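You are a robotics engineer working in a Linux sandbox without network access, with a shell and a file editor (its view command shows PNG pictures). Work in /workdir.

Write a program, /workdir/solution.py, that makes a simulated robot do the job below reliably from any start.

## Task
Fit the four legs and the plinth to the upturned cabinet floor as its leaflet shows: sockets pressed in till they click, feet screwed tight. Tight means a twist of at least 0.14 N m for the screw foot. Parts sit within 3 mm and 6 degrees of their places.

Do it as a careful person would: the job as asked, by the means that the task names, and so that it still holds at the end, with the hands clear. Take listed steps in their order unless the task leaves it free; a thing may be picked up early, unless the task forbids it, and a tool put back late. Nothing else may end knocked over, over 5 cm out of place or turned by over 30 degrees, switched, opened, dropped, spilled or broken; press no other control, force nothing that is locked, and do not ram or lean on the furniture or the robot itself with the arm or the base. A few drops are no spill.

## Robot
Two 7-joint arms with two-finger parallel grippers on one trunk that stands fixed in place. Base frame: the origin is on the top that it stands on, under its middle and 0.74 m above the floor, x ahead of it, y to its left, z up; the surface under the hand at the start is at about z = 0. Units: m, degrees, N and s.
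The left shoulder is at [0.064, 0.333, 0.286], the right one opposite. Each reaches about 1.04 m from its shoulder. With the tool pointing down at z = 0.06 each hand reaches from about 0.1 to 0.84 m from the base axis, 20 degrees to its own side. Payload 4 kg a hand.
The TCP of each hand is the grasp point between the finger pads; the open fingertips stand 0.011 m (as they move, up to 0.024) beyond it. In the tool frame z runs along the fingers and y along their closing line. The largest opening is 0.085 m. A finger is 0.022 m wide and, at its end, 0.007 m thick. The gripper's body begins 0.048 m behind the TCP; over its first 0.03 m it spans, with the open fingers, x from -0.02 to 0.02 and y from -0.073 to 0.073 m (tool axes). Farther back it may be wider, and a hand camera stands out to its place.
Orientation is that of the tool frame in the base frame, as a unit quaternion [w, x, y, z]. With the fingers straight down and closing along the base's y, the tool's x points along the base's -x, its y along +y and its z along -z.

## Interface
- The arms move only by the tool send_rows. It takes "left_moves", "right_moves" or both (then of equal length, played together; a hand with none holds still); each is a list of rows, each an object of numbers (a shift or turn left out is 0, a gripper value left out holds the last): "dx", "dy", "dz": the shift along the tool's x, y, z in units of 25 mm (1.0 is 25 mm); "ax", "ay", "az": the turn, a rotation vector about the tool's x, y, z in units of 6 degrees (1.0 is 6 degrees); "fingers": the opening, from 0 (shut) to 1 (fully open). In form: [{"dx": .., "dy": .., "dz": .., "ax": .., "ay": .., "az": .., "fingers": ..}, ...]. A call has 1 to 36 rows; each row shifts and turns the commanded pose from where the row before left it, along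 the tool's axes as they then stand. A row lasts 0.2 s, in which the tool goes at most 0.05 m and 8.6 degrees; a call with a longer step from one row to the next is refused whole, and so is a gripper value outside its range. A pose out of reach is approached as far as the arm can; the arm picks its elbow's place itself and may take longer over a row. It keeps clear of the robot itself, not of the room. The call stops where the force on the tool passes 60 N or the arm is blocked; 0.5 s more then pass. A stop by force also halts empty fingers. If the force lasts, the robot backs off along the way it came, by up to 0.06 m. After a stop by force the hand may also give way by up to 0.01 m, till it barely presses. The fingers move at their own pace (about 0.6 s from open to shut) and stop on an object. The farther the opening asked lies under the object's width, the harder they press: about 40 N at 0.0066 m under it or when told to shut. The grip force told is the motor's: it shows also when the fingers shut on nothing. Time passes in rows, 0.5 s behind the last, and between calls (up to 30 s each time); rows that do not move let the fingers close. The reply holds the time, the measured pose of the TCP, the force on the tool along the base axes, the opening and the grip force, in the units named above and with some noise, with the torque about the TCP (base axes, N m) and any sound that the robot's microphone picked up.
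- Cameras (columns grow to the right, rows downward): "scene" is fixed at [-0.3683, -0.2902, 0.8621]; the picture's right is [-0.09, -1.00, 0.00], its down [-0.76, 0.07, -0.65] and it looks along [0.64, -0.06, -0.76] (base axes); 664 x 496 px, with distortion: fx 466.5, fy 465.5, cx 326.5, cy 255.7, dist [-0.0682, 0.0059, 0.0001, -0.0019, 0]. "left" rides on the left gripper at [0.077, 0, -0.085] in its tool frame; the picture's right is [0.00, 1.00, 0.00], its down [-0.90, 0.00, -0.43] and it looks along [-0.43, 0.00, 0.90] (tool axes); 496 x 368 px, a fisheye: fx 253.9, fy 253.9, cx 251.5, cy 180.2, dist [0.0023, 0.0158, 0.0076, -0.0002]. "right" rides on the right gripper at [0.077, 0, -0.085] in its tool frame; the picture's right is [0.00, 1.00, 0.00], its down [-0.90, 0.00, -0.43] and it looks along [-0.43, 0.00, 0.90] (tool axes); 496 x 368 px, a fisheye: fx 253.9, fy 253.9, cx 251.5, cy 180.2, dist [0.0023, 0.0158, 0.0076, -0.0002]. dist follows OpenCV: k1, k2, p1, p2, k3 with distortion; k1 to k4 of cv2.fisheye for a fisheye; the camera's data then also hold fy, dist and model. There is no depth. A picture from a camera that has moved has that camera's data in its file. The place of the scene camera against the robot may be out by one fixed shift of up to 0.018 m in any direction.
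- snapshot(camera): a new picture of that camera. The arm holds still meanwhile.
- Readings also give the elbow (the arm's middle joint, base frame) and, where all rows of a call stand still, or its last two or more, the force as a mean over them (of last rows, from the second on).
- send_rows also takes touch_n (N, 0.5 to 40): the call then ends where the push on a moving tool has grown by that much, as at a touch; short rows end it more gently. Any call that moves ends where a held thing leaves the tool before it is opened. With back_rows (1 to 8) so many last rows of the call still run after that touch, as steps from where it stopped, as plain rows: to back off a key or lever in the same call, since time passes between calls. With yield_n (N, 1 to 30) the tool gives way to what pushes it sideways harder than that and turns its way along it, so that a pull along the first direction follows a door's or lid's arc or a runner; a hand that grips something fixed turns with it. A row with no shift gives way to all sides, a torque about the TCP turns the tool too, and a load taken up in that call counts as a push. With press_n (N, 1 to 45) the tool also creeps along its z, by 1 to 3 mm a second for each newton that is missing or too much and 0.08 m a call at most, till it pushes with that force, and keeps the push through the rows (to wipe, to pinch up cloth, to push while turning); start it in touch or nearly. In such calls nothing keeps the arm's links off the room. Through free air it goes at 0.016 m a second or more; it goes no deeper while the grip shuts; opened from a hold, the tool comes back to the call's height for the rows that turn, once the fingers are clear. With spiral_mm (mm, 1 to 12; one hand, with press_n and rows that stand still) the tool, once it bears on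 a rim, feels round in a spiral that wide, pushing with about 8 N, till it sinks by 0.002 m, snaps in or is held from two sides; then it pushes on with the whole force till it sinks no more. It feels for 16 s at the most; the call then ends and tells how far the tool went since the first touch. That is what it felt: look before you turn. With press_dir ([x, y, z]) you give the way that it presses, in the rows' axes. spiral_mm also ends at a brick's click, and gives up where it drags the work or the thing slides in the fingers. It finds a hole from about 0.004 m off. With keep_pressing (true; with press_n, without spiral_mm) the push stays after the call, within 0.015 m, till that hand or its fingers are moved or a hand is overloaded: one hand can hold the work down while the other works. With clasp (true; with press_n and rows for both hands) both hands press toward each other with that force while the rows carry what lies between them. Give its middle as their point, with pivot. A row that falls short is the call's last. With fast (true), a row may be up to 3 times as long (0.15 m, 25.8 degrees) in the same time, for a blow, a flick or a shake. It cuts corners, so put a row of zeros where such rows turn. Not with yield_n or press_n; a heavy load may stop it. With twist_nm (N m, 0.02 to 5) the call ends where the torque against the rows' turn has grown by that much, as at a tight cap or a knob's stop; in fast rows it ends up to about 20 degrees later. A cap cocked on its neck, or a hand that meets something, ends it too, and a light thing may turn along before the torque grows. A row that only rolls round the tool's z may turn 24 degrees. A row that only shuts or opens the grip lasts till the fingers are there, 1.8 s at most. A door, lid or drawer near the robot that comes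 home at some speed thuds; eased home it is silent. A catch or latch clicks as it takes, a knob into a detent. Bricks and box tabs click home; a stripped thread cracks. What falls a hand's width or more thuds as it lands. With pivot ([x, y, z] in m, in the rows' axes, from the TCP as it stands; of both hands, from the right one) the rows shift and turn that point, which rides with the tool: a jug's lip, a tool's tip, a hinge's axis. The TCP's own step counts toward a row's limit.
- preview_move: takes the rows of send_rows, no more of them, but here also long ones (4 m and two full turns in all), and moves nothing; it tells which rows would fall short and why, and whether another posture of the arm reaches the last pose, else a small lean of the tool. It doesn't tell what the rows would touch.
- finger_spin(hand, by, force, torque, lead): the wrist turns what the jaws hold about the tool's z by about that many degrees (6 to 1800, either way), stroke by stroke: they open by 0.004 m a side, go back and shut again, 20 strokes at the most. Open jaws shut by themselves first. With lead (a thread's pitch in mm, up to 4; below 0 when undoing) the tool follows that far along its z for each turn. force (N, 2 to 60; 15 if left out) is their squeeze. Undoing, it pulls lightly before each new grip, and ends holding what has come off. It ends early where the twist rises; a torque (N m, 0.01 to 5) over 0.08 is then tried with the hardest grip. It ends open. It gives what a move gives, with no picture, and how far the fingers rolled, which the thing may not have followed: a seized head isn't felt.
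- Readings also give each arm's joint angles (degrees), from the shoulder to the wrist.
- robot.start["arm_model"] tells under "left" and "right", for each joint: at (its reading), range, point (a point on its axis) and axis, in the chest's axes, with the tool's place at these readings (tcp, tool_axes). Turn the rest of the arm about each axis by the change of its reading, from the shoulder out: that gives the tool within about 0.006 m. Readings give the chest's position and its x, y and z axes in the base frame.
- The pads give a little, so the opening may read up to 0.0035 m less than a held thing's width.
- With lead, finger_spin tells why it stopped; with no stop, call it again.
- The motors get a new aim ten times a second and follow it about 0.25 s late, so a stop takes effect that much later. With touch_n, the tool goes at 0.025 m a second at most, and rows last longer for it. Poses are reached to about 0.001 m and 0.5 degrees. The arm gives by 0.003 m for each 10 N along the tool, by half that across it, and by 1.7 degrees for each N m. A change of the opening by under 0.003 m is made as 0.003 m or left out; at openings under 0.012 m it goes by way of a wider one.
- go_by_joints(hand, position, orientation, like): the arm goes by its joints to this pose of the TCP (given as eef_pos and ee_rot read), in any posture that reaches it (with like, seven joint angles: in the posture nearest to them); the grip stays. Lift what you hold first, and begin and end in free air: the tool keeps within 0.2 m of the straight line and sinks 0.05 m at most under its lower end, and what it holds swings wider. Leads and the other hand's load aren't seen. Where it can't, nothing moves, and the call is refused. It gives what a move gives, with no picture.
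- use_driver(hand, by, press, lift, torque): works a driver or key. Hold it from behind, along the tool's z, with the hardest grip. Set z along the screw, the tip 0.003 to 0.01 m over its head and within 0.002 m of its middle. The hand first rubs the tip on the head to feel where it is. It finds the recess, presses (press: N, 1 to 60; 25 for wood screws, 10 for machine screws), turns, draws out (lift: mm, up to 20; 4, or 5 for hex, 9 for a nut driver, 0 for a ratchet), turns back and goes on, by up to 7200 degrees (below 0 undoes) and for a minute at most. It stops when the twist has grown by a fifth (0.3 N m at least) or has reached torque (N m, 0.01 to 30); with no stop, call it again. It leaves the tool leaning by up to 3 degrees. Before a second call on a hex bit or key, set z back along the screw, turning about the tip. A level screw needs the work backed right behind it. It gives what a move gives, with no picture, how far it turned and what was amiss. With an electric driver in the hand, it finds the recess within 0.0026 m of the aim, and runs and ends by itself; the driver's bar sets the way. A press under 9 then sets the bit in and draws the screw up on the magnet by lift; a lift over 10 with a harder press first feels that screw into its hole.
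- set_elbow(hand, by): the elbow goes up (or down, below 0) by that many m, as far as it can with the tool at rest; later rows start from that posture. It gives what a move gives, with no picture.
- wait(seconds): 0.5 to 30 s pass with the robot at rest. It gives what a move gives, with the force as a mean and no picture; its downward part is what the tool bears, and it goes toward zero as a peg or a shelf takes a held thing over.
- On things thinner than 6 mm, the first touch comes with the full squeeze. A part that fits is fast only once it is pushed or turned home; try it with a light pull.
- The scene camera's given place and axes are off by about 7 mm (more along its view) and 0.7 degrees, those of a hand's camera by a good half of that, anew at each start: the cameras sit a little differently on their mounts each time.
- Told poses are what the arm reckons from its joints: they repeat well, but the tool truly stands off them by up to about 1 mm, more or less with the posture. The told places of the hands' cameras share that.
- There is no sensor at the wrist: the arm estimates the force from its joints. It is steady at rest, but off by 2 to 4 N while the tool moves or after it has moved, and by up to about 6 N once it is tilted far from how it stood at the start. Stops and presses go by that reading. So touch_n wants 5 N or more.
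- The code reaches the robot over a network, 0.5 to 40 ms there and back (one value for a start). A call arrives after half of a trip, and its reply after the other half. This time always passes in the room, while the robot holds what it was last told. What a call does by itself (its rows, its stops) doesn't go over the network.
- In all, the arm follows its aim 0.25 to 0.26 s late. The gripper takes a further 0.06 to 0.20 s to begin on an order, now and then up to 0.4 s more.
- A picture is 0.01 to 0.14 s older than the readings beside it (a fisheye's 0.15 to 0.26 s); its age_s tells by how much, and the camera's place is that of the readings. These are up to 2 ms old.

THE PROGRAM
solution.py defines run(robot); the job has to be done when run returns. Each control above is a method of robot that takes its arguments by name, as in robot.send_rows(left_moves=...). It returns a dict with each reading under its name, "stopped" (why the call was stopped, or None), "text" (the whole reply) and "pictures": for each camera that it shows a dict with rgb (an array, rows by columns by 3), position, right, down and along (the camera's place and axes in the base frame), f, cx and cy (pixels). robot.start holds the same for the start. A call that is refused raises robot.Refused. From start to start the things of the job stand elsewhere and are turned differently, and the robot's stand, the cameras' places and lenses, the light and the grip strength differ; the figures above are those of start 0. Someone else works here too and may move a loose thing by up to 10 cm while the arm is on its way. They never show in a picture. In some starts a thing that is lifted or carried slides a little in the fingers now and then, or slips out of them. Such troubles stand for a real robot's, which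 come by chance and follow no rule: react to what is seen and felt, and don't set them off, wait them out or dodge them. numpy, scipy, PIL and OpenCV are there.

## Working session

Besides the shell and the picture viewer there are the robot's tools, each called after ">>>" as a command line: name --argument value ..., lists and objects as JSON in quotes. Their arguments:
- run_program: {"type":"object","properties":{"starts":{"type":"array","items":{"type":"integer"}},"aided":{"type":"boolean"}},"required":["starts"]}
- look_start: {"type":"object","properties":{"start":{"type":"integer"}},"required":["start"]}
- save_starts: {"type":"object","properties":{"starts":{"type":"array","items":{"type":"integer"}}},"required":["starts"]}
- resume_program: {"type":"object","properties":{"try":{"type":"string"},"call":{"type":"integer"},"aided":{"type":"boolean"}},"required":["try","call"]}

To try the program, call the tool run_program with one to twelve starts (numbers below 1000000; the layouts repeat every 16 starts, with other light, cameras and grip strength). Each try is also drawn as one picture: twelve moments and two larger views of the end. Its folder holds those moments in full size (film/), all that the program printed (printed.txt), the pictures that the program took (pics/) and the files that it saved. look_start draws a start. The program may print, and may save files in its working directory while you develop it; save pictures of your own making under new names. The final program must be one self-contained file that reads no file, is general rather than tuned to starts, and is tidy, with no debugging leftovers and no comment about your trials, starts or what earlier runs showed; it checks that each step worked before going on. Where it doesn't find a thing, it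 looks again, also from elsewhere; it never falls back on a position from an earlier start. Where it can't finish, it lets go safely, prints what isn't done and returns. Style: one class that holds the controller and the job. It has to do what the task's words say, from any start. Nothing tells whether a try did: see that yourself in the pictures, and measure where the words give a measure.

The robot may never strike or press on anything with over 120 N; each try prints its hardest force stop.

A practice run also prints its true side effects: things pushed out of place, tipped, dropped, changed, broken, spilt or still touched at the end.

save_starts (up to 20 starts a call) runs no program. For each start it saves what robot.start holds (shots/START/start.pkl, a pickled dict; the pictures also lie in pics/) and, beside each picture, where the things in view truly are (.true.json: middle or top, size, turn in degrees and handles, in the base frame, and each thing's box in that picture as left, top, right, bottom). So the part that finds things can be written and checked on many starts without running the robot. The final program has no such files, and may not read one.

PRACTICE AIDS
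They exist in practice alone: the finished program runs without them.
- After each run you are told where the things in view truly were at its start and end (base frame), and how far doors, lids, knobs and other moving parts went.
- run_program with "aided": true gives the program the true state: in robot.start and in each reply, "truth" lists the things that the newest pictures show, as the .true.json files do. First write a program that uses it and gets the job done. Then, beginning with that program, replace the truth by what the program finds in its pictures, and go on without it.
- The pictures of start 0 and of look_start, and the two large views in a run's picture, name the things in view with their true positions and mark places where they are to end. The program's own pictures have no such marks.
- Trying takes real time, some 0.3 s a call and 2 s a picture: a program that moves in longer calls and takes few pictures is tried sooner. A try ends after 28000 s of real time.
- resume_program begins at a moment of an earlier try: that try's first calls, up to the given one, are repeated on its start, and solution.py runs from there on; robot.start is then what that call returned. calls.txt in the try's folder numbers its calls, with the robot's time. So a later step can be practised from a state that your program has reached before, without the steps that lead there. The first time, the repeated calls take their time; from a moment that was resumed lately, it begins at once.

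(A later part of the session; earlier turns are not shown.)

>>> run_program --starts '[0,5,6,8]' --aided true

```text
start 0: the program ran to its end; ended at 655 s after 398 calls; force stops 0; side effects: none; picture: runs/013_start0/film.png
truly, at the start (base frame, m): leg tube middle [0.087, 0.048, 0.043], turned -23.0 degrees; leg tube middle [0.649, -0.699, 0.052], turned -45.0 degrees; leg tube middle [0.207, -0.192, 0.052], turned -145.0 degrees; leg tube middle [0.549, -0.72, 0.043], turned 134.0 degrees; plinth board middle [0.535, -0.229, 0.047], turned -45.0 degrees; leg socket middle [-0.028, -0.146, 0.019], turned 53.0 degrees; leg socket middle [0.455, -0.644, 0.019], turned -70.0 degrees; leg socket middle [0.109, -0.116, 0.031], turned -85.0 degrees; leg socket middle [0.614, -0.757, 0.019], turned -161.0 degrees; screw foot middle [0.14, -0.267, 0.024], turned 50.0 degrees; screw foot middle [0.587, -0.523, 0.035], turned -45.0 degrees; screw foot middle [0.298, -0.064, 0.033], turned -125.0 degrees; screw foot middle [0.674, -0.622, 0.031], turned 157.0 degrees; cabinet floor panel middle [0.417, -0.347, 0.018], turned -45.0 degrees; leg leaflet middle [0.643, -0.121, 0.133], turned -45.0 degrees; leg kit board middle [0.449, -0.315, 0.018], turned -45.0 degrees
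truly, at the end (base frame, m): leg tube middle [0.562, -0.392, 0.078], turned -45.0 degrees; leg tube middle [0.371, -0.201, 0.078], turned 45.0 degrees; leg tube middle [0.481, -0.474, 0.078], turned 134.0 degrees; leg tube middle [0.29, -0.283, 0.078], turned 135.0 degrees; plinth board middle [0.535, -0.229, 0.047], turned -45.0 degrees; leg socket middle [0.371, -0.202, 0.036], turned 135.0 degrees; leg socket middle [0.29, -0.283, 0.036], turned -45.0 degrees; leg socket middle [0.48, -0.474, 0.036], turned -45.0 degrees; leg socket middle [0.562, -0.393, 0.036], turned -45.0 degrees; screw foot middle [0.14, -0.267, 0.024], turned 50.0 degrees; screw foot middle [0.587, -0.523, 0.035], turned -45.0 degrees; screw foot middle [0.299, -0.064, 0.033], turned -125.0 degrees; screw foot middle [0.676, -0.621, 0.031], turned 150.0 degrees; cabinet floor panel middle [0.417, -0.346, 0.018], turned -45.0 degrees; leg kit board middle [0.449, -0.315, 0.018], turned -45.0 degrees
Taking another way, as go_by_joints was refused: it found no way there; nothing moved
Taking another way, as go_by_joints was refused: it found no way there; nothing moved
Taking another way, as go_by_joints was refused: it found no way there; nothing moved
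Trying again with the socket, as there is no clear way for the arm
Trying again with the socket, as there is no clear way for the arm
Trying again with the socket, as there is no clear way for the arm
Trying again with the socket, as there is no clear way for the arm
Taking another way, as go_by_joints was refused: it found no way there; nothing moved
Taking another way, as go_by_joints was refused: it found no way there; nothing moved
Taking another way, as go_by_joints was refused: it found no way there; nothing moved

start 5: the program ran to its end; ended at 566 s after 343 calls; force stops 0; side effects: none; picture: runs/013_start5/film.png
truly, at the start (base frame, m): leg tube middle [0.043, -0.229, 0.043], turned 164.0 degrees; leg tube middle [0.77, -0.725, 0.016], turned 41.0 degrees; leg tube middle [0.354, -0.059, 0.052], turned -131.0 degrees; leg tube middle [0.573, -0.695, 0.043], turned 93.0 degrees; plinth board middle [0.564, -0.195, 0.047], turned 135.0 degrees; leg socket middle [0.156, -0.242, 0.019], turned 66.0 degrees; leg socket middle [0.406, -0.498, 0.019], turned 175.0 degrees; leg socket middle [0.156, -0.138, 0.03], turned -45.0 degrees; leg socket middle [0.629, -0.641, 0.028], turned -9.0 degrees; screw foot middle [0.218, -0.305, 0.024], turned -26.0 degrees; screw foot middle [0.655, -0.75, 0.024], turned -107.0 degrees; screw foot middle [0.25, -0.112, 0.033], turned -115.0 degrees; screw foot middle [0.66, -0.518, 0.033], turned -116.0 degrees; leg leaflet middle [0.678, -0.086, 0.133], turned -45.0 degrees; cabinet floor panel middle [0.453, -0.311, 0.018], turned -45.0 degrees; leg kit board middle [0.484, -0.279, 0.018], turned -45.0 degrees
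truly, at the end (base frame, m): leg tube middle [0.408, -0.166, 0.078], turned 45.0 degrees; leg tube middle [0.598, -0.358, 0.078], turned 135.0 degrees; leg tube middle [0.517, -0.439, 0.078], turned -135.0 degrees; leg tube middle [0.326, -0.248, 0.078], turned 136.0 degrees; plinth board middle [0.565, -0.195, 0.047], turned 135.0 degrees; leg socket middle [0.598, -0.358, 0.036], turned -45.0 degrees; leg socket middle [0.326, -0.247, 0.036], turned -45.0 degrees; leg socket middle [0.407, -0.166, 0.036], turned -45.0 degrees; leg socket middle [0.516, -0.439, 0.036], turned -45.0 degrees; screw foot middle [0.218, -0.305, 0.024], turned -26.0 degrees; screw foot middle [0.655, -0.75, 0.024], turned -107.0 degrees; screw foot middle [0.248, -0.114, 0.033], turned -122.0 degrees; screw foot middle [0.658, -0.52, 0.033], turned -122.0 degrees; cabinet floor panel middle [0.453, -0.311, 0.018], turned -45.0 degrees; leg kit board middle [0.485, -0.279, 0.018], turned -45.0 degrees
Trying again with the tube, as the socket is not in sight
Trying again with the tube, as the socket is not in sight
Trying again with the tube, as the socket is not in sight

start 6: the program crashed; ended at 540 s after 354 calls; force stops 0; side effects: none; picture: runs/013_start6/film.png
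truly, at the start (base frame, m): leg tube middle [0.205, -0.188, 0.052], turned 145.0 degrees; leg tube middle [0.495, -0.774, 0.043], turned 143.0 degrees; leg tube middle [0.272, -0.071, 0.052], turned -41.0 degrees; leg tube middle [0.745, -0.741, 0.016], turned -130.0 degrees; plinth board middle [0.535, -0.229, 0.047], turned -45.0 degrees; leg socket middle [0.204, 0.003, 0.028], turned 176.0 degrees; leg socket middle [0.433, -0.59, 0.019], turned -104.0 degrees; leg socket middle [0.093, -0.198, 0.023], turned 96.0 degrees; leg socket middle [0.59, -0.643, 0.03], turned -45.0 degrees; screw foot middle [0.175, -0.368, 0.024], turned 77.0 degrees; screw foot middle [0.549, -0.701, 0.024], turned -148.0 degrees; screw foot middle [-0.021, -0.162, 0.024], turned 29.0 degrees; screw foot middle [0.648, -0.585, 0.035], turned -45.0 degrees; leg leaflet middle [0.643, -0.121, 0.133], turned -45.0 degrees; cabinet floor panel middle [0.417, -0.347, 0.018], turned -45.0 degrees; leg kit board middle [0.449, -0.315, 0.018], turned -45.0 degrees
truly, at the end (base frame, m): leg tube middle [0.205, -0.188, 0.052], turned 145.0 degrees; leg tube middle [0.495, -0.774, 0.043], turned 143.0 degrees; leg tube middle [0.272, -0.071, 0.052], turned -41.0 degrees; leg tube middle [0.745, -0.741, 0.016], turned -130.0 degrees; plinth board middle [0.535, -0.229, 0.047], turned -45.0 degrees; leg socket middle [0.289, -0.283, 0.036], turned 135.0 degrees; leg socket middle [0.48, -0.474, 0.036], turned -45.0 degrees; leg socket middle [0.093, -0.198, 0.023], turned 96.0 degrees; leg socket middle [0.371, -0.202, 0.036], turned -45.0 degrees; screw foot middle [0.175, -0.368, 0.024], turned 77.0 degrees; screw foot middle [0.549, -0.701, 0.024], turned -148.0 degrees; screw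 foot middle [-0.021, -0.162, 0.024], turned 29.0 degrees; screw foot middle [0.648, -0.585, 0.035], turned -45.0 degrees; rice bowl middle [0.756, -1.082, 0.028], turned 45.0 degrees; chopstick middle [0.87, -0.997, 0.002], turned -45.0 degrees; chopstick middle [0.881, -0.986, 0.002], turned -45.0 degrees
ith the socket, as the holes are not in sight
Trying again with the socket, as the holes are not in sight
Taking another way, as go_by_joints was refused: it found no way there; nothing moved
Taking another way, as go_by_joints was refused: it found no way there; nothing moved
Taking another way, as go_by_joints was refused: it found no way there; nothing moved
Taking another way, as go_by_joints was refused: it found no way there; nothing moved
Taking another way, as go_by_joints was refused: it found no way there; nothing moved
Traceback (most recent call last):
  File "solution.py", line 5, in run
    def run(robot): dev.job_run(robot,steps=fitter.STEPS[:8])
                    ~~~~~~~~~~~^^^^^^^^^^^^^^^^^^^^^^^^^^^^^^
  File "/workdir/dev.py", line 159, in job_run
    else: f.run()
          ~~~~~^^
  File "/workdir/fitter.py", line 1656, in run
    self.fit(kind, leg)
    ~~~~~~~~^^^^^^^^^^^
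  File "/workdir/dev.py", line 109, in w
    try: r=fn(s,*a,**k)
           ~~^^^^^^^^^^
  File "/workdir/fitter.py", line 1636, in fit
    self.fetch(kind, leg)
    ~~~~~~~~~~^^^^^^^^^^^
  File "/workdir/dev.py", line 109, in w
    try: r=fn(s,*a,**k)
           ~~^^^^^^^^^^
  File "/workdir/fitter.py", line 1609, in fetch
    self.survey(wide=True)
    ~~~~~~~~~~~^^^^^^^^^^^
  File "/workdir/dev.py", line 109, in w
    try: r=fn(s,*a,**k)
           ~~^^^^^^^^^^
  File "/workdir/fitter.py", line 1301, in survey
    self.take_stock(self.look_round(suspect, 4, 0.22), suspect, np.array([0.09, 0.09]),
    ~~~~~~~~~~~~~~~^^^^^^^^^^^^^^^^^^^^^^^^^^^^^^^^^^^^^^^^^^^^^^^^^^^^^^^^^^^^^^^^^^^^
  File "/workdir/dev.py", line 109, in w
    try: r=fn(s,*a,**k)
           ~~^^^^^^^^^^
  File "/workdir/fitter.py", line 1252, in take_stock
    near = best_views(views, centre, 4)
  File "/workdir/fitter.py", line 814, in best_views
    while len(chosen) < count and merit.max() > 0:
                                  ~~~~~~~~~^^
ValueError: zero-size array to reduction operation maximum which has no identity

start 8: the program ran to its end; ended at 1237 s after 801 calls; force stops 0; side effects: none; picture: runs/013_start8/film.png
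truly, at the start (base frame, m): leg tube middle [-0.014, -0.178, 0.016], turned -53.0 degrees; leg tube middle [0.495, -0.745, 0.043], turned 81.0 degrees; leg tube middle [0.28, -0.108, 0.052], turned 126.0 degrees; leg tube middle [0.738, -0.661, 0.052], turned -93.0 degrees; plinth board middle [0.535, -0.229, 0.047], turned -45.0 degrees; leg socket middle [0.126, -0.255, 0.019], turned 139.0 degrees; leg socket middle [0.375, -0.567, 0.019], turned -67.0 degrees; leg socket middle [0.185, -0.371, 0.019], turned -151.0 degrees; leg socket middle [0.662, -0.709, 0.032], turned -61.0 degrees; screw foot middle [0.179, -0.115, 0.035], turned -126.0 degrees; screw foot middle [0.587, -0.523, 0.035], turned -45.0 degrees; screw foot middle [0.221, 0.003, 0.033], turned 6.0 degrees; screw foot middle [0.648, -0.585, 0.035], turned -45.0 degrees; leg leaflet middle [0.643, -0.121, 0.133], turned -45.0 degrees; cabinet floor panel middle [0.417, -0.347, 0.018], turned -45.0 degrees; leg kit board middle [0.449, -0.315, 0.018], turned -45.0 degrees
truly, at the end (base frame, m): 
Trying again with the socket, as a move was stopped: stopped in row 3 (right hand): the held thing left the tool; the commanded pose is now the measured one
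Trying again with the socket, as a move was stopped: stopped in row 3 (right hand): the held thing left the tool; the commanded pose is now the measured one
Trying again with the socket, as the tube is not where it was
Trying again with the socket, as there is no way to take hold of a socket
Trying again with the socket, as there is no way to take hold of a socket
Trying again with the socket, as there is no way to take hold of a socket
Trying again with the socket, as there is no way to take hold of a socket
Trying again with the socket, as there is no way to take hold of a socket
Trying again with the socket, as there is no way to take hold of a socket
Giving up, as a socket could not be fitted
```

```bash
cd /workdir && wc -l fitter.py src/*.py && cat runs/013_start0/trace.txt | cut -c1-200 | grep -v -E "set_fingers|let_go|fetch|line_up [0-9]|insert|pick $" | head -90
```

```text
  1662 fitter.py
   380 src/00_head.py
   201 src/10_vision.py
   327 src/15_parts.py
   311 src/20_robot.py
    83 src/25_search.py
    93 src/30_plan.py
   120 src/40_handle.py
   144 src/50_job.py
     3 src/90_tail.py
  3324 total
    0 #0    prepare 
    2 #2     locate_kit ->  
    5 #3     park ->  
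   29 #21    calibrate_camera -> [view,view,view,view..] 
   35 #23    park ->  
   61 #41    calibrate_camera -> [view,view,view,view..] 
   61 #41    survey 
  122 #89     take_stock -> [[0.6134, -0.753, 0.03]] missing ['socket']
  162 #103    take_stock -> [[0.6131, -0.7556, 0.03]] missing ['socket']
  162 #103  fit socket 1 
  167 #105     grasp socket<[455.1, -643.8, -0.9] tilt0.5 yaw110.2> grip(lean 10 h43 o53) right
  168 #107      confirm ->  q[0.89] err[ 0.1  0.5 -1.2] tilt 0.6/0 yaw 0.1
  174 #110      advance 10 -> 0.0003258 F[0.2, -0.5, 1.0] M[-0.11, 0.12, 0.13] w53.1 z41.7 
  186 #117     measure_grip view ->  q[0.73 0.39] moved [-0.3  0.2  0. ] rot [-0.2 -1.  -0.4] err[ 0.1  0.7 -0.6] tilt 1.2/1 yaw 0.5
  186 #117     mouth view socket 1 -> [0.2898, -0.2831, 0.0267] q[]
  191 #121    advance -> 0.00618 F[-0.7, -0.3, -3.7] M[-0.11, -0.26, 0.04] w36.0 z64.9 the force on the tool changed by as much as w
  194 #122    press 45 2 -> heard: snap F[-2.6, -2.7, 42.4] M[-0.19, 0.01, 0.24] w36.0 z58.6 
  197 #125  fit socket 0 
  202 #127     grasp socket<[107.6, -115.1, 12.4] tilt4.1 yaw95.7> grip(lean 10 h43 o53) right
  203 #129      confirm ->  q[0.72] err[-0.1 -0.2  0.2] tilt 3.4/4 yaw 0.4
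  208 #132      advance 10 -> 0.0002394 F[-2.2, -1.2, 1.0] M[-0.03, -0.18, 0.25] w53.1 z55.6 
  223 #139     measure_grip view ->  q[0.72 0.33] moved [-0.7  0.2  0.7] rot [-0.4 -1.  -0.1] err[-0.4 -0.  -0.3] tilt 1.2/0 yaw 0.4
  223 #139     mouth view socket 0 -> [0.4807, -0.4743, 0.0267] q[]
  229 #143    advance -> 0.006257 F[-0.4, -0.6, -0.2] M[0.02, 0.24, 0.05] w36.0 z65.7 the force on the tool changed by as much as w
  232 #144    press 45 2 -> heard: snap F[-13.1, 2.8, 41.5] M[-0.22, 0.32, 0.04] w36.0 z56.8 
  235 #147  fit socket 3 
  244 #154    !! pick there is no clear way for the arm q []
  244 #154   recover 
  248 #155    !! pick there is no clear way for the arm q []
  248 #155   recover 
  256 #156    !! pick there is no clear way for the arm q []
  256 #156   recover 
  264 #157    !! pick there is no clear way for the arm q []
  264 #157   recover 
  290 #162     grasp socket<[-28.3, -145.4, 0.3] tilt1.1 yaw53.2> grip(lean 10 h43 o53) right
  291 #164      confirm ->  q[0.84] err[-0.3  0.2 -0.1] tilt 0.5/0 yaw 0.4
  297 #167      advance 10 -> 0.0009256 F[-0.9, -0.5, 0.4] M[-0.15, -0.1, 0.23] w53.1 z42.7 
  327 #183     measure_grip view ->  q[0.59 0.27] moved [-0.4  0.3 -0.6] rot [ 0.2 -0.1  0.1] err[ 0.1 -0.2 -0.6] tilt 0.6/0 yaw 0.3
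  327 #183     mouth view socket 3 -> [0.3714, -0.2014, 0.0267] q[]
  333 #187    advance -> 0.006081 F[-0.6, -0.8, -2.8] M[-0.14, 0.15, 0.1] w36.0 z64.3 the force on the tool changed by as much as w
  336 #188    press 45 2 -> heard: snap F[-8.9, -6.7, 43.6] M[-0.03, 0.4, -0.01] w36.0 z57.8 
  340 #191  fit socket 2 
  340 #191    survey 
  470 #287     take_stock -> [[0.9762, -0.8334, 0.03],[0.7087, -1.0283, 0.03]] missing []
  480 #288     grasp socket<[613.4, -756.5, -0.1] tilt0.8 yaw19.1> grip(lean -0 h40 o53) right
  481 #290      confirm ->  q[0.81] err[-0.7  0.4 -0.8] tilt 0.8/0 yaw 0.3
  487 #293      advance 10 -> 0.0003213 F[0.9, -1.0, 0.9] M[-0.08, 0.2, 0.2] w54.1 z39.4 
  500 #300     measure_grip view ->  q[0.6  0.31] moved [-0.1  0.3 -1. ] rot [-0.1 -0.1  0.1] err[-0.5 -1.1 -0.2] tilt 0.1/1 yaw -0.6
  500 #300     mouth view socket 2 -> [0.5616, -0.3929, 0.0267] q[]
  506 #304    advance -> 0.007452 F[-0.5, -0.4, -1.3] M[-0.11, -0.03, 0.0] w36.0 z62.3 the force on the tool changed by as much as w
  508 #305    press 45 2 -> heard: snap F[-14.2, -0.5, 43.9] M[0.21, 0.51, -0.12] w36.0 z56.1 
  513 #308  fit tube 1 
  519 #310     grasp tube<[548.5, -720.0, 0.5] tilt0.3 yaw-48.4> grip(lean -20 h69 o50) right
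  520 #312      confirm ->  q[0.9] err[-0.3 -0.6 -0.9] tilt 0.3/0 yaw -0.9
  525 #315      advance 10 -> 0.0007858 F[-0.5, -1.3, 0.6] M[-0.02, 0.08, 0.04] w50.5 z69.3 
  536 #322     measure_grip view ->  q[0.82 0.55 0.56 0.58] moved [-0.7  0.2  0.9] rot [-0.7 -0.1 -1.5] err[-0.3 -1.2  0. ] tilt 0.6/1 yaw 0.9
  536 #322     mouth view tube 1 -> [0.2894, -0.2831, 0.0543] q[0.79]
  543 #326    advance -> 0.001039 F[-0.7, -0.7, 4.8] M[-0.18, 0.34, 0.18] w31.7 z104.3 
  546 #329  fit tube 0 
  551 #331     grasp tube<[208.4, -192.2, 8.4] tilt0.5 yaw-58.6> grip(lean -20 h69 o50) right
  552 #333      confirm ->  q[0.78] err[ 0.2 -0.4 -0.5] tilt 0.7/0 yaw -3.1
  557 #336      advance 10 -> 0.0006996 F[-1.5, -0.1, 0.5] M[-0.19, -0.02, 0.29] w50.5 z78.0 
  567 #343     measure_grip view ->  q[0.78 0.5  0.49 0.49] moved [-0.7  0.1  0.3] rot [-1.3  0.5 -4. ] err[-0.6  0.5 -0.6] tilt 0.3/1 yaw 0.7
  567 #343     mouth view tube 0 -> [0.4802, -0.4741, 0.0543] q[0.78]
  573 #347    advance -> 0.00145 F[-0.7, -0.5, 2.1] M[0.21, 0.27, 0.26] w31.7 z104.0 
  576 #350  fit tube 3 
  581 #352     grasp tube<[648.8, -699.0, 9.2] tilt0.1 yaw22.3> grip(lean -0 h70 o50) right
  582 #354      confirm ->  q[0.89] err[-0.3 -0.3 -0.2] tilt 0.2/0 yaw -22.9
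  588 #357      advance 10 -> 0.0004863 F[0.1, 0.7, 0.3] M[-0.36, 0.07, 0.1] w50.5 z79.1 
  602 #364     measure_grip view ->  q[0.69 0.84 0.57 0.57] moved [0.3 0.1 0.3] rot [  0.9  -0.1 -23.6] err[ 0.2 -0.9  0.3] tilt 0.7/0 yaw 0.8
  608 #369     measure_grip view ->  q[0.8  0.54 0.53 0.66] moved [ 0.1 -0.1 -0.1] rot [-0.2  0.   0.3] err[-0.1 -0.2  0.2] tilt 0.4/1 yaw 0.7
  608 #369     mouth view tube 3 -> [0.371, -0.2017, 0.0543] q[0.81]
  614 #373    advance -> 0.001419 F[-0.3, -1.7, 4.1] M[-0.15, 0.12, 0.28] w32.0 z104.8 
  618 #376  fit tube 2 
  623 #378     grasp tube<[86.4, 47.1, -0.6] tilt0.4 yaw-21.8> grip(lean -20 h69 o50) right
  624 #380      confirm ->  q[0.81] err[-0.5 -1.5 -1.6] tilt 0.2/0 yaw 0.8
  629 #383      advance 10 -> 0.0009445 F[-1.0, 0.4, 0.6] M[-0.29, -0.07, 0.31] w50.5 z68.0 
  642 #390     measure_grip view ->  q[0.61 0.43 0.39 0.41] moved [ 0.   0.2 -0.8] rot [-0.2 -0.2 -0.9] err[-0.6 -0.5  0.3] tilt 0.2/0 yaw 1.0
  642 #390     mouth view tube 2 -> [0.5616, -0.393, 0.0543] q[0.81]
  649 #394    advance -> 0.001219 F[-3.8, -0.8, 4.6] M[-0.12, -0.06, 0.28] w32.0 z103.2 
  655 #398  park ->  
  655 #398  END wall 1393 cpu 78
```

```bash
cd /workdir && ls && wc -l src/*.py && cat src/00_head.py
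```

```text
__pycache__
all3.sh
build.py
calib0.py
calib1.py
cam0.py
dev.py
ds.py
fitter.py
kin0.py
lib0.py
m2.py
meas.py
mont.py
p1.py
p2.py
pics
runs
see.py
shots
solution.py
src
start0
t1.py
t10.py
t11.py
t12.py
t2.py
t3.py
t4.py
t5.py
t6.py
t7.py
t8.py
t9.py
tab.py
v
  380 src/00_head.py
  201 src/10_vision.py
  327 src/15_parts.py
  311 src/20_robot.py
   83 src/25_search.py
   93 src/30_plan.py
  120 src/40_handle.py
  144 src/50_job.py
    3 src/90_tail.py
 1662 total
"""Fit four legs and a plinth to an upturned cabinet floor.

The leaflet's order is kept: sockets, tubes, plinth, feet. Every part is found and measured
with a hand camera by fitting its known shape to the pictures, also while it is held.
Poses are 4 x 4 matrices in the robot's base frame; lengths are in m and angles in degrees.
"""
import itertools
from collections import namedtuple
from functools import lru_cache
from types import SimpleNamespace

import cv2
import numpy as np
from scipy import ndimage
from scipy.optimize import least_squares
from scipy.spatial.transform import Rotation

X, Y, Z = np.eye(3)

# ---------------------------------------------------------------------------------- shapes

Prism = namedtuple("Prism", "x y half_x half_y z0 z1 corner taper")


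def block(size_x, size_y, z0, z1, corner=0.0, x=0.0, y=0.0, taper=1.0):
    """An upright prism with rounded corners, given in mm; taper scales its lower end."""
    return Prism(*(np.array([x, y, size_x / 2, size_y / 2, z0, z1, corner]) / 1000), taper)


def rod(diameter, z0, z1, **place):
    return block(diameter, diameter, z0, z1, diameter / 2, **place)


# A part's origin is the middle of its lower end, as it stands when fitted.
SOLIDS = {
    "socket": (rod(7.3, 0, 10, x=-18), rod(7.3, 0, 10, x=18), block(55.8, 49.8, 10, 14.5, 8),
               block(35.3, 35.3, 14.5, 37.6)),
    "tube": (block(21.6, 21.6, 0, 20.5), rod(31.8, 20.5, 85)),
    "foot": (rod(19.2, 0, 25), rod(35.8, 25, 32.3), rod(52, 32.3, 37.2, taper=0.69),
             rod(53.9, 37.2, 47)),
    "plinth": (block(359.6, 11.6, 0, 74.6), *(rod(41.8, 36.5, 49.7, x=x, y=46) for x in (-135, 135)),
               *(block(23.4, 21.4, 36.5, 49.7, x=x, y=16.5) for x in (-135, 135))),
}
OPENINGS = {
    "socket": (block(23, 23, 18, 37.6),),
    "tube": (rod(20, 60, 85),),
    "foot": (),
    "plinth": tuple(rod(33.3, 36.5, 49.7, x=x, y=46) for x in (-135, 135)),
}
# Turns about its axis after which a part fits just as well.
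SYMMETRY = {"socket": 180, "tube": 90, "foot": 15, "plinth": 360}
# Ways to pinch a part, in mm: at which height, how far the fingertips reach past that point,
# across which width and with how much spare opening; then a toll for the less good ways.
PINCHES = {
    "socket": ((31, 14, 35.3, 18, 0), (31, 11, 35.3, 18, 2), (34, 12, 35.3, 18, 3),
               (31, 8, 35.3, 18, 5), (32, 10, 35.3, 9, 9), (12.3, 8, 49.8, 16, 20)),
    "tube": ((62, 16, 31.8, 18, 0), (62, 9, 31.8, 18, 4), (46, 9, 31.8, 18, 6),
             (74, 12, 31.8, 18, 5), (58, 6, 31.8, 10, 12)),
    "foot": ((42, 14, 53.9, 18, 0), (42, 8, 53.9, 18, 4), (42, 8, 53.9, 9, 9),
             (12, 8, 19.2, 18, 20)),
    "plinth": ((60, 16, 11.6, 26, 0), (64, 12, 11.6, 16, 6)),
}
# The hand's best lean against a part's axis: at it, the camera sees the end that goes in.
BEST_LEAN = {"socket": 0, "tube": -20, "foot": 0, "plinth": 20}
# Where a part is held while its place is looked at: direction, distance and height; a toll.
HOVERS = ((0, 0.05, 0, 0), (35, 0.055, 0, 3), (-35, 0.055, 0, 3), (0, 0.035, 0.025, 5),
          (0, 0.035, 0.06, 9))
# How far a part's axis is from upright when it lies on its side.
LYING = {"socket": 107, "tube": 90, "foot": 68, "plinth": 0}

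# The panel's frame lies on the table under its middle: x along it, y from front to back.
MAT_TOP, PANEL_TOP = 0.009, 0.027
MAT_COLOUR = (0.96, 1.058, 0.982)
LEGS = np.array([[0.135, -0.045], [-0.135, -0.045], [0.135, 0.070], [-0.135, 0.070]])
# The height of a part's origin once it is put in, and how far it goes in to get there.
SEAT = {"socket": 0.017, "tube": 0.035, "plinth": 0.027, "foot": 0.1085}
ENTRY = {"socket": 0.010, "tube": 0.020, "plinth": 0.0565, "foot": 0.0115}
RING_OFFSET, THREAD_LENGTH, THREAD_PITCH = 0.046, 0.012, 0.003
STEPS = [(kind, leg) for kind in SEAT for leg in ((0,) if kind == "plinth" else (1, 0, 3, 2))]
HOLES = np.array([[x + side, y, PANEL_TOP] for x, y in LEGS for side in (-0.018, 0.018)])
KIT = (block(900, 330, -50, 9, y=45), block(360, 220, 9, 27),
       *(block(34, 34, 9, 35, x=x, y=-5) for x in (-331, -245, 245, 331)),
       *(block(62, 26, 9, 21, x=x, y=-87) for x in (-331, -245, 245, 331)),
       *(block(40, 40, 9, 24, x=x, y=y) for x in (-413, 413) for y in (-85, -10)),
       *(block(30, 7, 9, 22, x=x, y=y) for x in (-60, 60) for y in (123, 149)))
LEAFLET = (block(560, 30, -10, 335),)
LEAFLET_FOOT, LEAFLET_LEAN = (0.0, 0.228, 0.0), -34.0
TABLE = (block(4000, 4000, -100, 0),)
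LOOSE_LAYER = (block(4000, 4000, -100, 88),)
TRUNK = (rod(98, 0, 58), rod(80, 58, 88), block(200, 62, 86, 108, x=-22),
         block(70, 36, 108, 300, x=-15), block(110, 36, 300, 900, x=-35),
         *(rod(96, 0, 160, x=60, y=y) for y in (-330, 330)),
         *(rod(124, 160, 340, x=60, y=y) for y in (-330, 330)))

# -------------------------------------------------------------------------------- geometry


def turn(axis, degrees):
    """Rotation(s) about an axis, as poses."""
    vectors = np.radians(np.asarray(degrees, float))[..., None] * np.asarray(axis, float)
    poses = np.tile(np.eye(4), vectors.shape[:-1] + (1, 1))
    poses[..., :3, :3] = Rotation.from_rotvec(vectors.reshape(-1, 3)).as_matrix().reshape(
        vectors.shape + (3,))
    return poses


def shift(vector):
    """Translation(s), as poses."""
    vector = np.asarray(vector, float)
    poses = np.tile(np.eye(4), vector.shape[:-1] + (1, 1))
    poses[..., :3, 3] = vector
    return poses


def nudge(step):
    """The pose of a shift (m) followed by a rotation vector (rad)."""
    return shift(step[:3]) @ turn(step[3:6], np.degrees(1.0))


def carry(poses, points):
    """Points (M, 3) as seen through pose(s)."""
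    return points @ np.swapaxes(poses[..., :3, :3], -1, -2) + poses[..., None, :3, 3]


def combine(*factors):
    """All products of one pose out of each factor."""
    poses = np.eye(4)[None]
    for factor in factors:
        poses = (poses[:, None] @ np.reshape(factor, (1, -1, 4, 4))).reshape(-1, 4, 4)
    return poses


def norm(vectors):
    return np.linalg.norm(vectors, axis=-1)


def unit(vectors):
    return vectors / (norm(vectors)[..., None] + 1e-12)


def angle(a, b):
    return np.degrees(np.arccos(np.clip((unit(a) * unit(b)).sum(-1), -1, 1)))


def turn_between(a, b):
    """The angle between the orientations of poses."""
    trace = (a[..., :3, :3] * b[..., :3, :3]).sum((-1, -2))
    return np.degrees(np.arccos(np.clip((trace - 1) / 2, -1, 1)))


def wrap(degrees):
    return (degrees + 180) % 360 - 180


inverse = np.linalg.inv
POINTING_DOWN = turn(Y, 180)


def distance_to(bodies, points, limit=0.1):
    """Signed distance of points from the nearest of the bodies (pose, prisms), up to limit."""
    flat = points.reshape(-1, 3)
    nearest = np.full(len(flat), limit)
    for pose, prisms in bodies:
        local = (flat - pose[:3, 3]) @ pose[:3, :3]
        low, high = bounds(prisms)
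        close = np.flatnonzero(((local > low - limit) & (local < high + limit)).all(1))
        if not len(close):
            continue
        x, y, z = local[close].T
        for p in prisms:
            dx = abs(x - p.x) - p.half_x + p.corner
            dy = abs(y - p.y) - p.half_y + p.corner
            side = (np.hypot(np.maximum(dx, 0), np.maximum(dy, 0))
                    + np.minimum(np.maximum(dx, dy), 0) - p.corner)
            end = np.maximum(p.z0 - z, z - p.z1)
            gap = (np.hypot(np.maximum(side, 0), np.maximum(end, 0))
                   + np.minimum(np.maximum(side, end), 0))
            nearest[close] = np.minimum(nearest[close], gap)
    return nearest.reshape(points.shape[:-1])


def bounds(prisms):
    p = Prism(*np.transpose(prisms))
    return (np.min([p.x - p.half_x, p.y - p.half_y, p.z0], axis=1),
            np.max([p.x + p.half_x, p.y + p.half_y, p.z1], axis=1))


@lru_cache(None)
def rims(prism):
    """The lower and the upper outline of a prism, counter-clockwise."""
    count = 1 if prism.corner == 0 else 4 if prism.corner < 0.009 else 8
    arc = np.radians((np.arange(4 * count) + 0.5) * 90 / count)
    ray = np.c_[np.cos(arc), np.sin(arc)]
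    outline = np.sign(ray) * [prism.half_x - prism.corner, prism.half_y - prism.corner]
    outline += ray * prism.corner * (1 + 0.2 / count ** 2)
    return tuple(np.c_[outline * scale + [prism.x, prism.y], np.full(len(arc), z)]
                 for scale, z in ((prism.taper, prism.z0), (1.0, prism.z1)))


@lru_cache(None)
def faces(prism):
    """Outward normals and offsets of a prism's sides, then of its bottom and its top."""
    low, high = rims(prism)
    sides = unit(np.cross(np.roll(high, -1, 0) - high, high - low))
    return np.r_[sides, [-Z, Z]], np.r_[(sides * high).sum(1), -prism.z0, prism.z1]


@lru_cache(None)
def edges(kind, spacing=0.002):
    """Points on a part's edges, with each edge's direction and its two faces' normals."""
    rows = []
    for prism in SOLIDS[kind] + OPENINGS[kind]:
        low, high = rims(prism)
        sides = faces(prism)[0][:-2]
        for i, side in enumerate(sides):
            lines = [(high[i], high[(i + 1) % len(sides)], Z, Z)]
            if prism in SOLIDS[kind]:
                lines = [lines[0][:2] + (side, Z), (low[i], low[(i + 1) % len(sides)], side, -Z),
                         (low[i], high[i], side, sides[i - 1])]
            for start, end, first, second in lines:
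                count = int(np.clip(round(norm(end - start) / spacing), 1, 40))
                rows += [(start + (end - start) * (k + 0.5) / count, unit(end - start), first,
                          second) for k in range(count)]
    return tuple(np.transpose(rows, (1, 0, 2)))


@lru_cache(None)
def corners(kind):
    return np.vstack([rim for prism in SOLIDS[kind] for rim in rims(prism)])


@lru_cache(None)
def filling(kind, spacing):
    """A grid of points that fills a part."""
    low, high = bounds(SOLIDS[kind])
    axes = [np.linspace(a + 0.001, b - 0.001, int((b - a) / spacing) + 2)
            for a, b in zip(low, high)]
    points = np.stack(np.meshgrid(*axes), -1).reshape(-1, 3)
    return points[distance_to([(np.eye(4), SOLIDS[kind])], points) < 0]


def fingertip(opening):
    """How far the fingertips stand beyond the TCP: they swing forward as they shut."""
    return np.sqrt(0.0575 ** 2 - (opening / 2 - 0.0055) ** 2) - 0.033


@lru_cache(64)
def hand_spheres(opening):
    """Spheres (x, y, z, radius) that cover the hand, in the tool frame."""
    tip, pad = fingertip(opening) * 1000, opening * 500
    spheres = [(0, 0, z, 44) for z in (-108, -140, -175, -210, -245, -275)]
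    spheres += [(84, 0, -97, 26), (55, 0, -112, 18), (-40, 0, -100, 27), (0, 0, -68, 22)]
    spheres += [(60, y, -145, 27) for y in (-28, 0, 28)]
    for side in (-1, 1):
        spheres += [(x, side * (pad + 3.5), tip - z, 3.6)
                    for x in (-7.5, 0, 7.5) for z in (3.5, 9, 15, 21, 27, 34)]
        spheres += [(x, side * (pad + 8), tip - z, 6) for x in (-3, 3) for z in (13, 22, 31)]
        spheres += [(x, side * (pad + y), tip - 49, 13) for x in (-7, 7) for y in (9, 20)]
        spheres += [(x, side * y, z, 14) for x in (-7, 7)
                    for y, z in ((pad / 2 + 16, tip / 2 - 58), (pad / 2 + 39, tip / 2 - 64),
                                 (pad / 5 + 50, -85), (25, -72))]
    return np.array(spheres) / 1000


def hand_gap(tools, opening, bodies):
    """The least gap, up to 0.01 m, between the bodies and the hand at each tool pose."""
    spheres = hand_spheres(opening)
    gaps = np.full(tools.shape[:-2], 0.01)
    for group in (spheres[spheres[:, 3] < 0.015], spheres[spheres[:, 3] >= 0.015]):
        reach = distance_to(bodies, carry(tools, group[:, :3]), group[:, 3].max() + 0.01)
        gaps = np.minimum(gaps, (reach - group[:, 3]).min(-1))
    return gaps


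@lru_cache(None)
def grips(kind):
    """Tool poses in a part's frame, by symmetric turn and by way of holding; each way's data."""
    ways = []
    step = {"socket": 90, "plinth": 180}.get(kind, 15)
    spins, leans = np.arange(0, SYMMETRY[kind], step), np.arange(-180, 180, 10)
    for height, past, width, spare, toll in np.divide(PINCHES[kind], [1000, 1000, 1000, 1000, 1]):
        poses = combine(shift(height * Z), turn(Z, spins), POINTING_DOWN, turn(Y, leans),
                        shift((past - fingertip(width)) * Z))
        off_best = np.tile(abs(wrap(leans - BEST_LEAN[kind])), len(spins))
        tolls = toll + off_best / 6 + 8 * (off_best > 0) * (BEST_LEAN[kind] == 0)
        free = hand_gap(poses, width + 0.004, [(np.eye(4), SOLIDS[kind])]) > 0.0008
        ways += [(pose, width, width + spare, cost) for pose, cost in zip(poses[free], tolls[free])]
    poses, width, opening, toll = map(np.array, zip(*ways))
    return SimpleNamespace(poses=alike(kind)[:, None] @ poses, width=width, opening=opening,
                           toll=toll)


def alike(kind):
    return turn(Z, np.arange(0, 360, SYMMETRY[kind]))


def aloft(tools, bottom=np.inf, height=0.112):
    """Tool poses raised till the hand, and a load with that lowest point, clear all loose parts."""
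    spheres = hand_spheres(0.06)
    lowest = (carry(tools, spheres[:, :3])[..., 2] - spheres[:, 3]).min(-1) - 0.005
    return shift(np.maximum(height - np.minimum(lowest, bottom), 0.02)[..., None] * Z) @ tools


def backed(tools, distance=0.045):
    return tools @ shift(-distance * Z)


def middle_of(kind, poses):
    return carry(poses, np.mean(bounds(SOLIDS[kind]), 0)[None])[..., 0, :]


def lowest_point(kind, poses):
    return carry(poses, corners(kind))[..., 2].min(-1)


# ------------------------------------------------------------------------------------- arm


def arm_chain(model, joints):
    """Tool poses, and points and directions of the joint axes, for postures (N, 7)."""
    pose = np.tile(shift(model.chest), (len(joints), 1, 1))
    points, axes = [], []
    for point, axis, change in zip(model.points, model.axes, (joints - model.at).T):
        points.append(pose[:, :3, :3] @ point + pose[:, :3, 3])
        axes.append(pose[:, :3, :3] @ axis)
        pose = pose @ (shift(point) @ turn(axis, change) @ shift(-point))
    return pose @ model.tool, np.stack(points, 1), np.stack(axes, 1)


def arm_settle(model, joints, goals, steps=4):
    """Postures that reach the goals with the least joint motion, and which of them are valid."""
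    for step in range(steps + 1):
        tools, points, axes = arm_chain(model, joints)
        error = np.c_[goals[:, :3, 3] - tools[:, :3, 3],
                      np.cross(tools[:, :3, :3], goals[:, :3, :3], axis=1).sum(2) / 2]
        if step < steps:
            rates = np.concatenate([np.cross(axes, tools[:, None, :3, 3] - points), axes], 2)
            pull = np.linalg.solve(np.swapaxes(rates, 1, 2) @ rates + 1e-5 * np.eye(6),
                                   error[..., None])
            joints = joints + np.degrees(rates @ pull)[..., 0]
    within = ((joints > model.low) & (joints < model.high)).all(1)
    return joints, within & (norm(error) < 0.001)


def arm_postures(model, goals, swivels=(0, -30, 30, -60, 60)):
    """Rough elbow-up postures for the goals, and the goal that each one belongs to."""
    straight, points, axes = (a[0] for a in arm_chain(model, np.zeros((1, 7))))
    upper, lower = points[3, 2] - points[1, 2], points[5, 2] - points[3, 2]
    index, swivel, flip = (a.ravel() for a in np.meshgrid(np.arange(len(goals)), swivels, (1, -1)))
    reach = (goals[index, :3, 3] - goals[index, :3, 2] * (straight[2, 3] - points[5, 2])
             - [*points[0, :2], points[1, 2]])
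    bend = np.arccos(np.clip((norm(reach) ** 2 - upper ** 2 - lower ** 2) / (2 * upper * lower),
                             -1, 1))
    out, across = lower * np.sin(bend) * [np.cos(np.radians(swivel)), np.sin(np.radians(swivel))]
    ahead = np.sqrt(np.maximum(norm(reach[:, :2]) ** 2 - across ** 2, 0))
    heading = np.degrees(np.arctan2(reach[:, 1], reach[:, 0]) - np.arctan2(across, ahead))
    lean = np.degrees(np.arctan2(ahead, reach[:, 2])
                      - np.arctan2(out, upper + lower * np.cos(bend)))
    forearm = turn(Z, heading) @ turn(Y, lean) @ turn(Z, swivel) @ turn(Y, np.degrees(bend))
    wrist = np.swapaxes(forearm, 1, 2)[:, :3, :3] @ goals[index, :3, :3] @ straight[:3, :3].T
    joints = np.c_[heading, lean, swivel, np.degrees(np.c_[
        bend, np.arctan2(flip * wrist[:, 1, 2], flip * wrist[:, 0, 2]),
        flip * np.arccos(np.clip(wrist[:, 2, 2], -1, 1)),
        np.arctan2(flip * wrist[:, 2, 1], -flip * wrist[:, 2, 0])])]
    joints = wrap(joints * np.sign(axes[:, 1] + axes[:, 2]))
    within = ((joints > model.low) & (joints < model.high)).all(1)
    return joints[within], index[within]


def arm_spheres(model, joints, opening):
    """Tool poses, and centres (N, M, 3) and radii of spheres that cover the hand and the arm."""
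    tools, points, _ = arm_chain(model, joints)
    hand = hand_spheres(opening)
    links = [points[:, a] + (points[:, b] - points[:, a]) * share
             for a, b, shares in ((1, 3, (0.45, 0.6, 0.75, 0.9, 1)),
                                  (3, 5, (0.2, 0.4, 0.6, 0.8, 1))) for share in shares]
    centres = np.concatenate([carry(tools, hand[:, :3]), np.stack(links, 1)], 1)
    return tools, centres, np.r_[hand[:, 3], np.full(5, 0.075), np.full(5, 0.062)]
```

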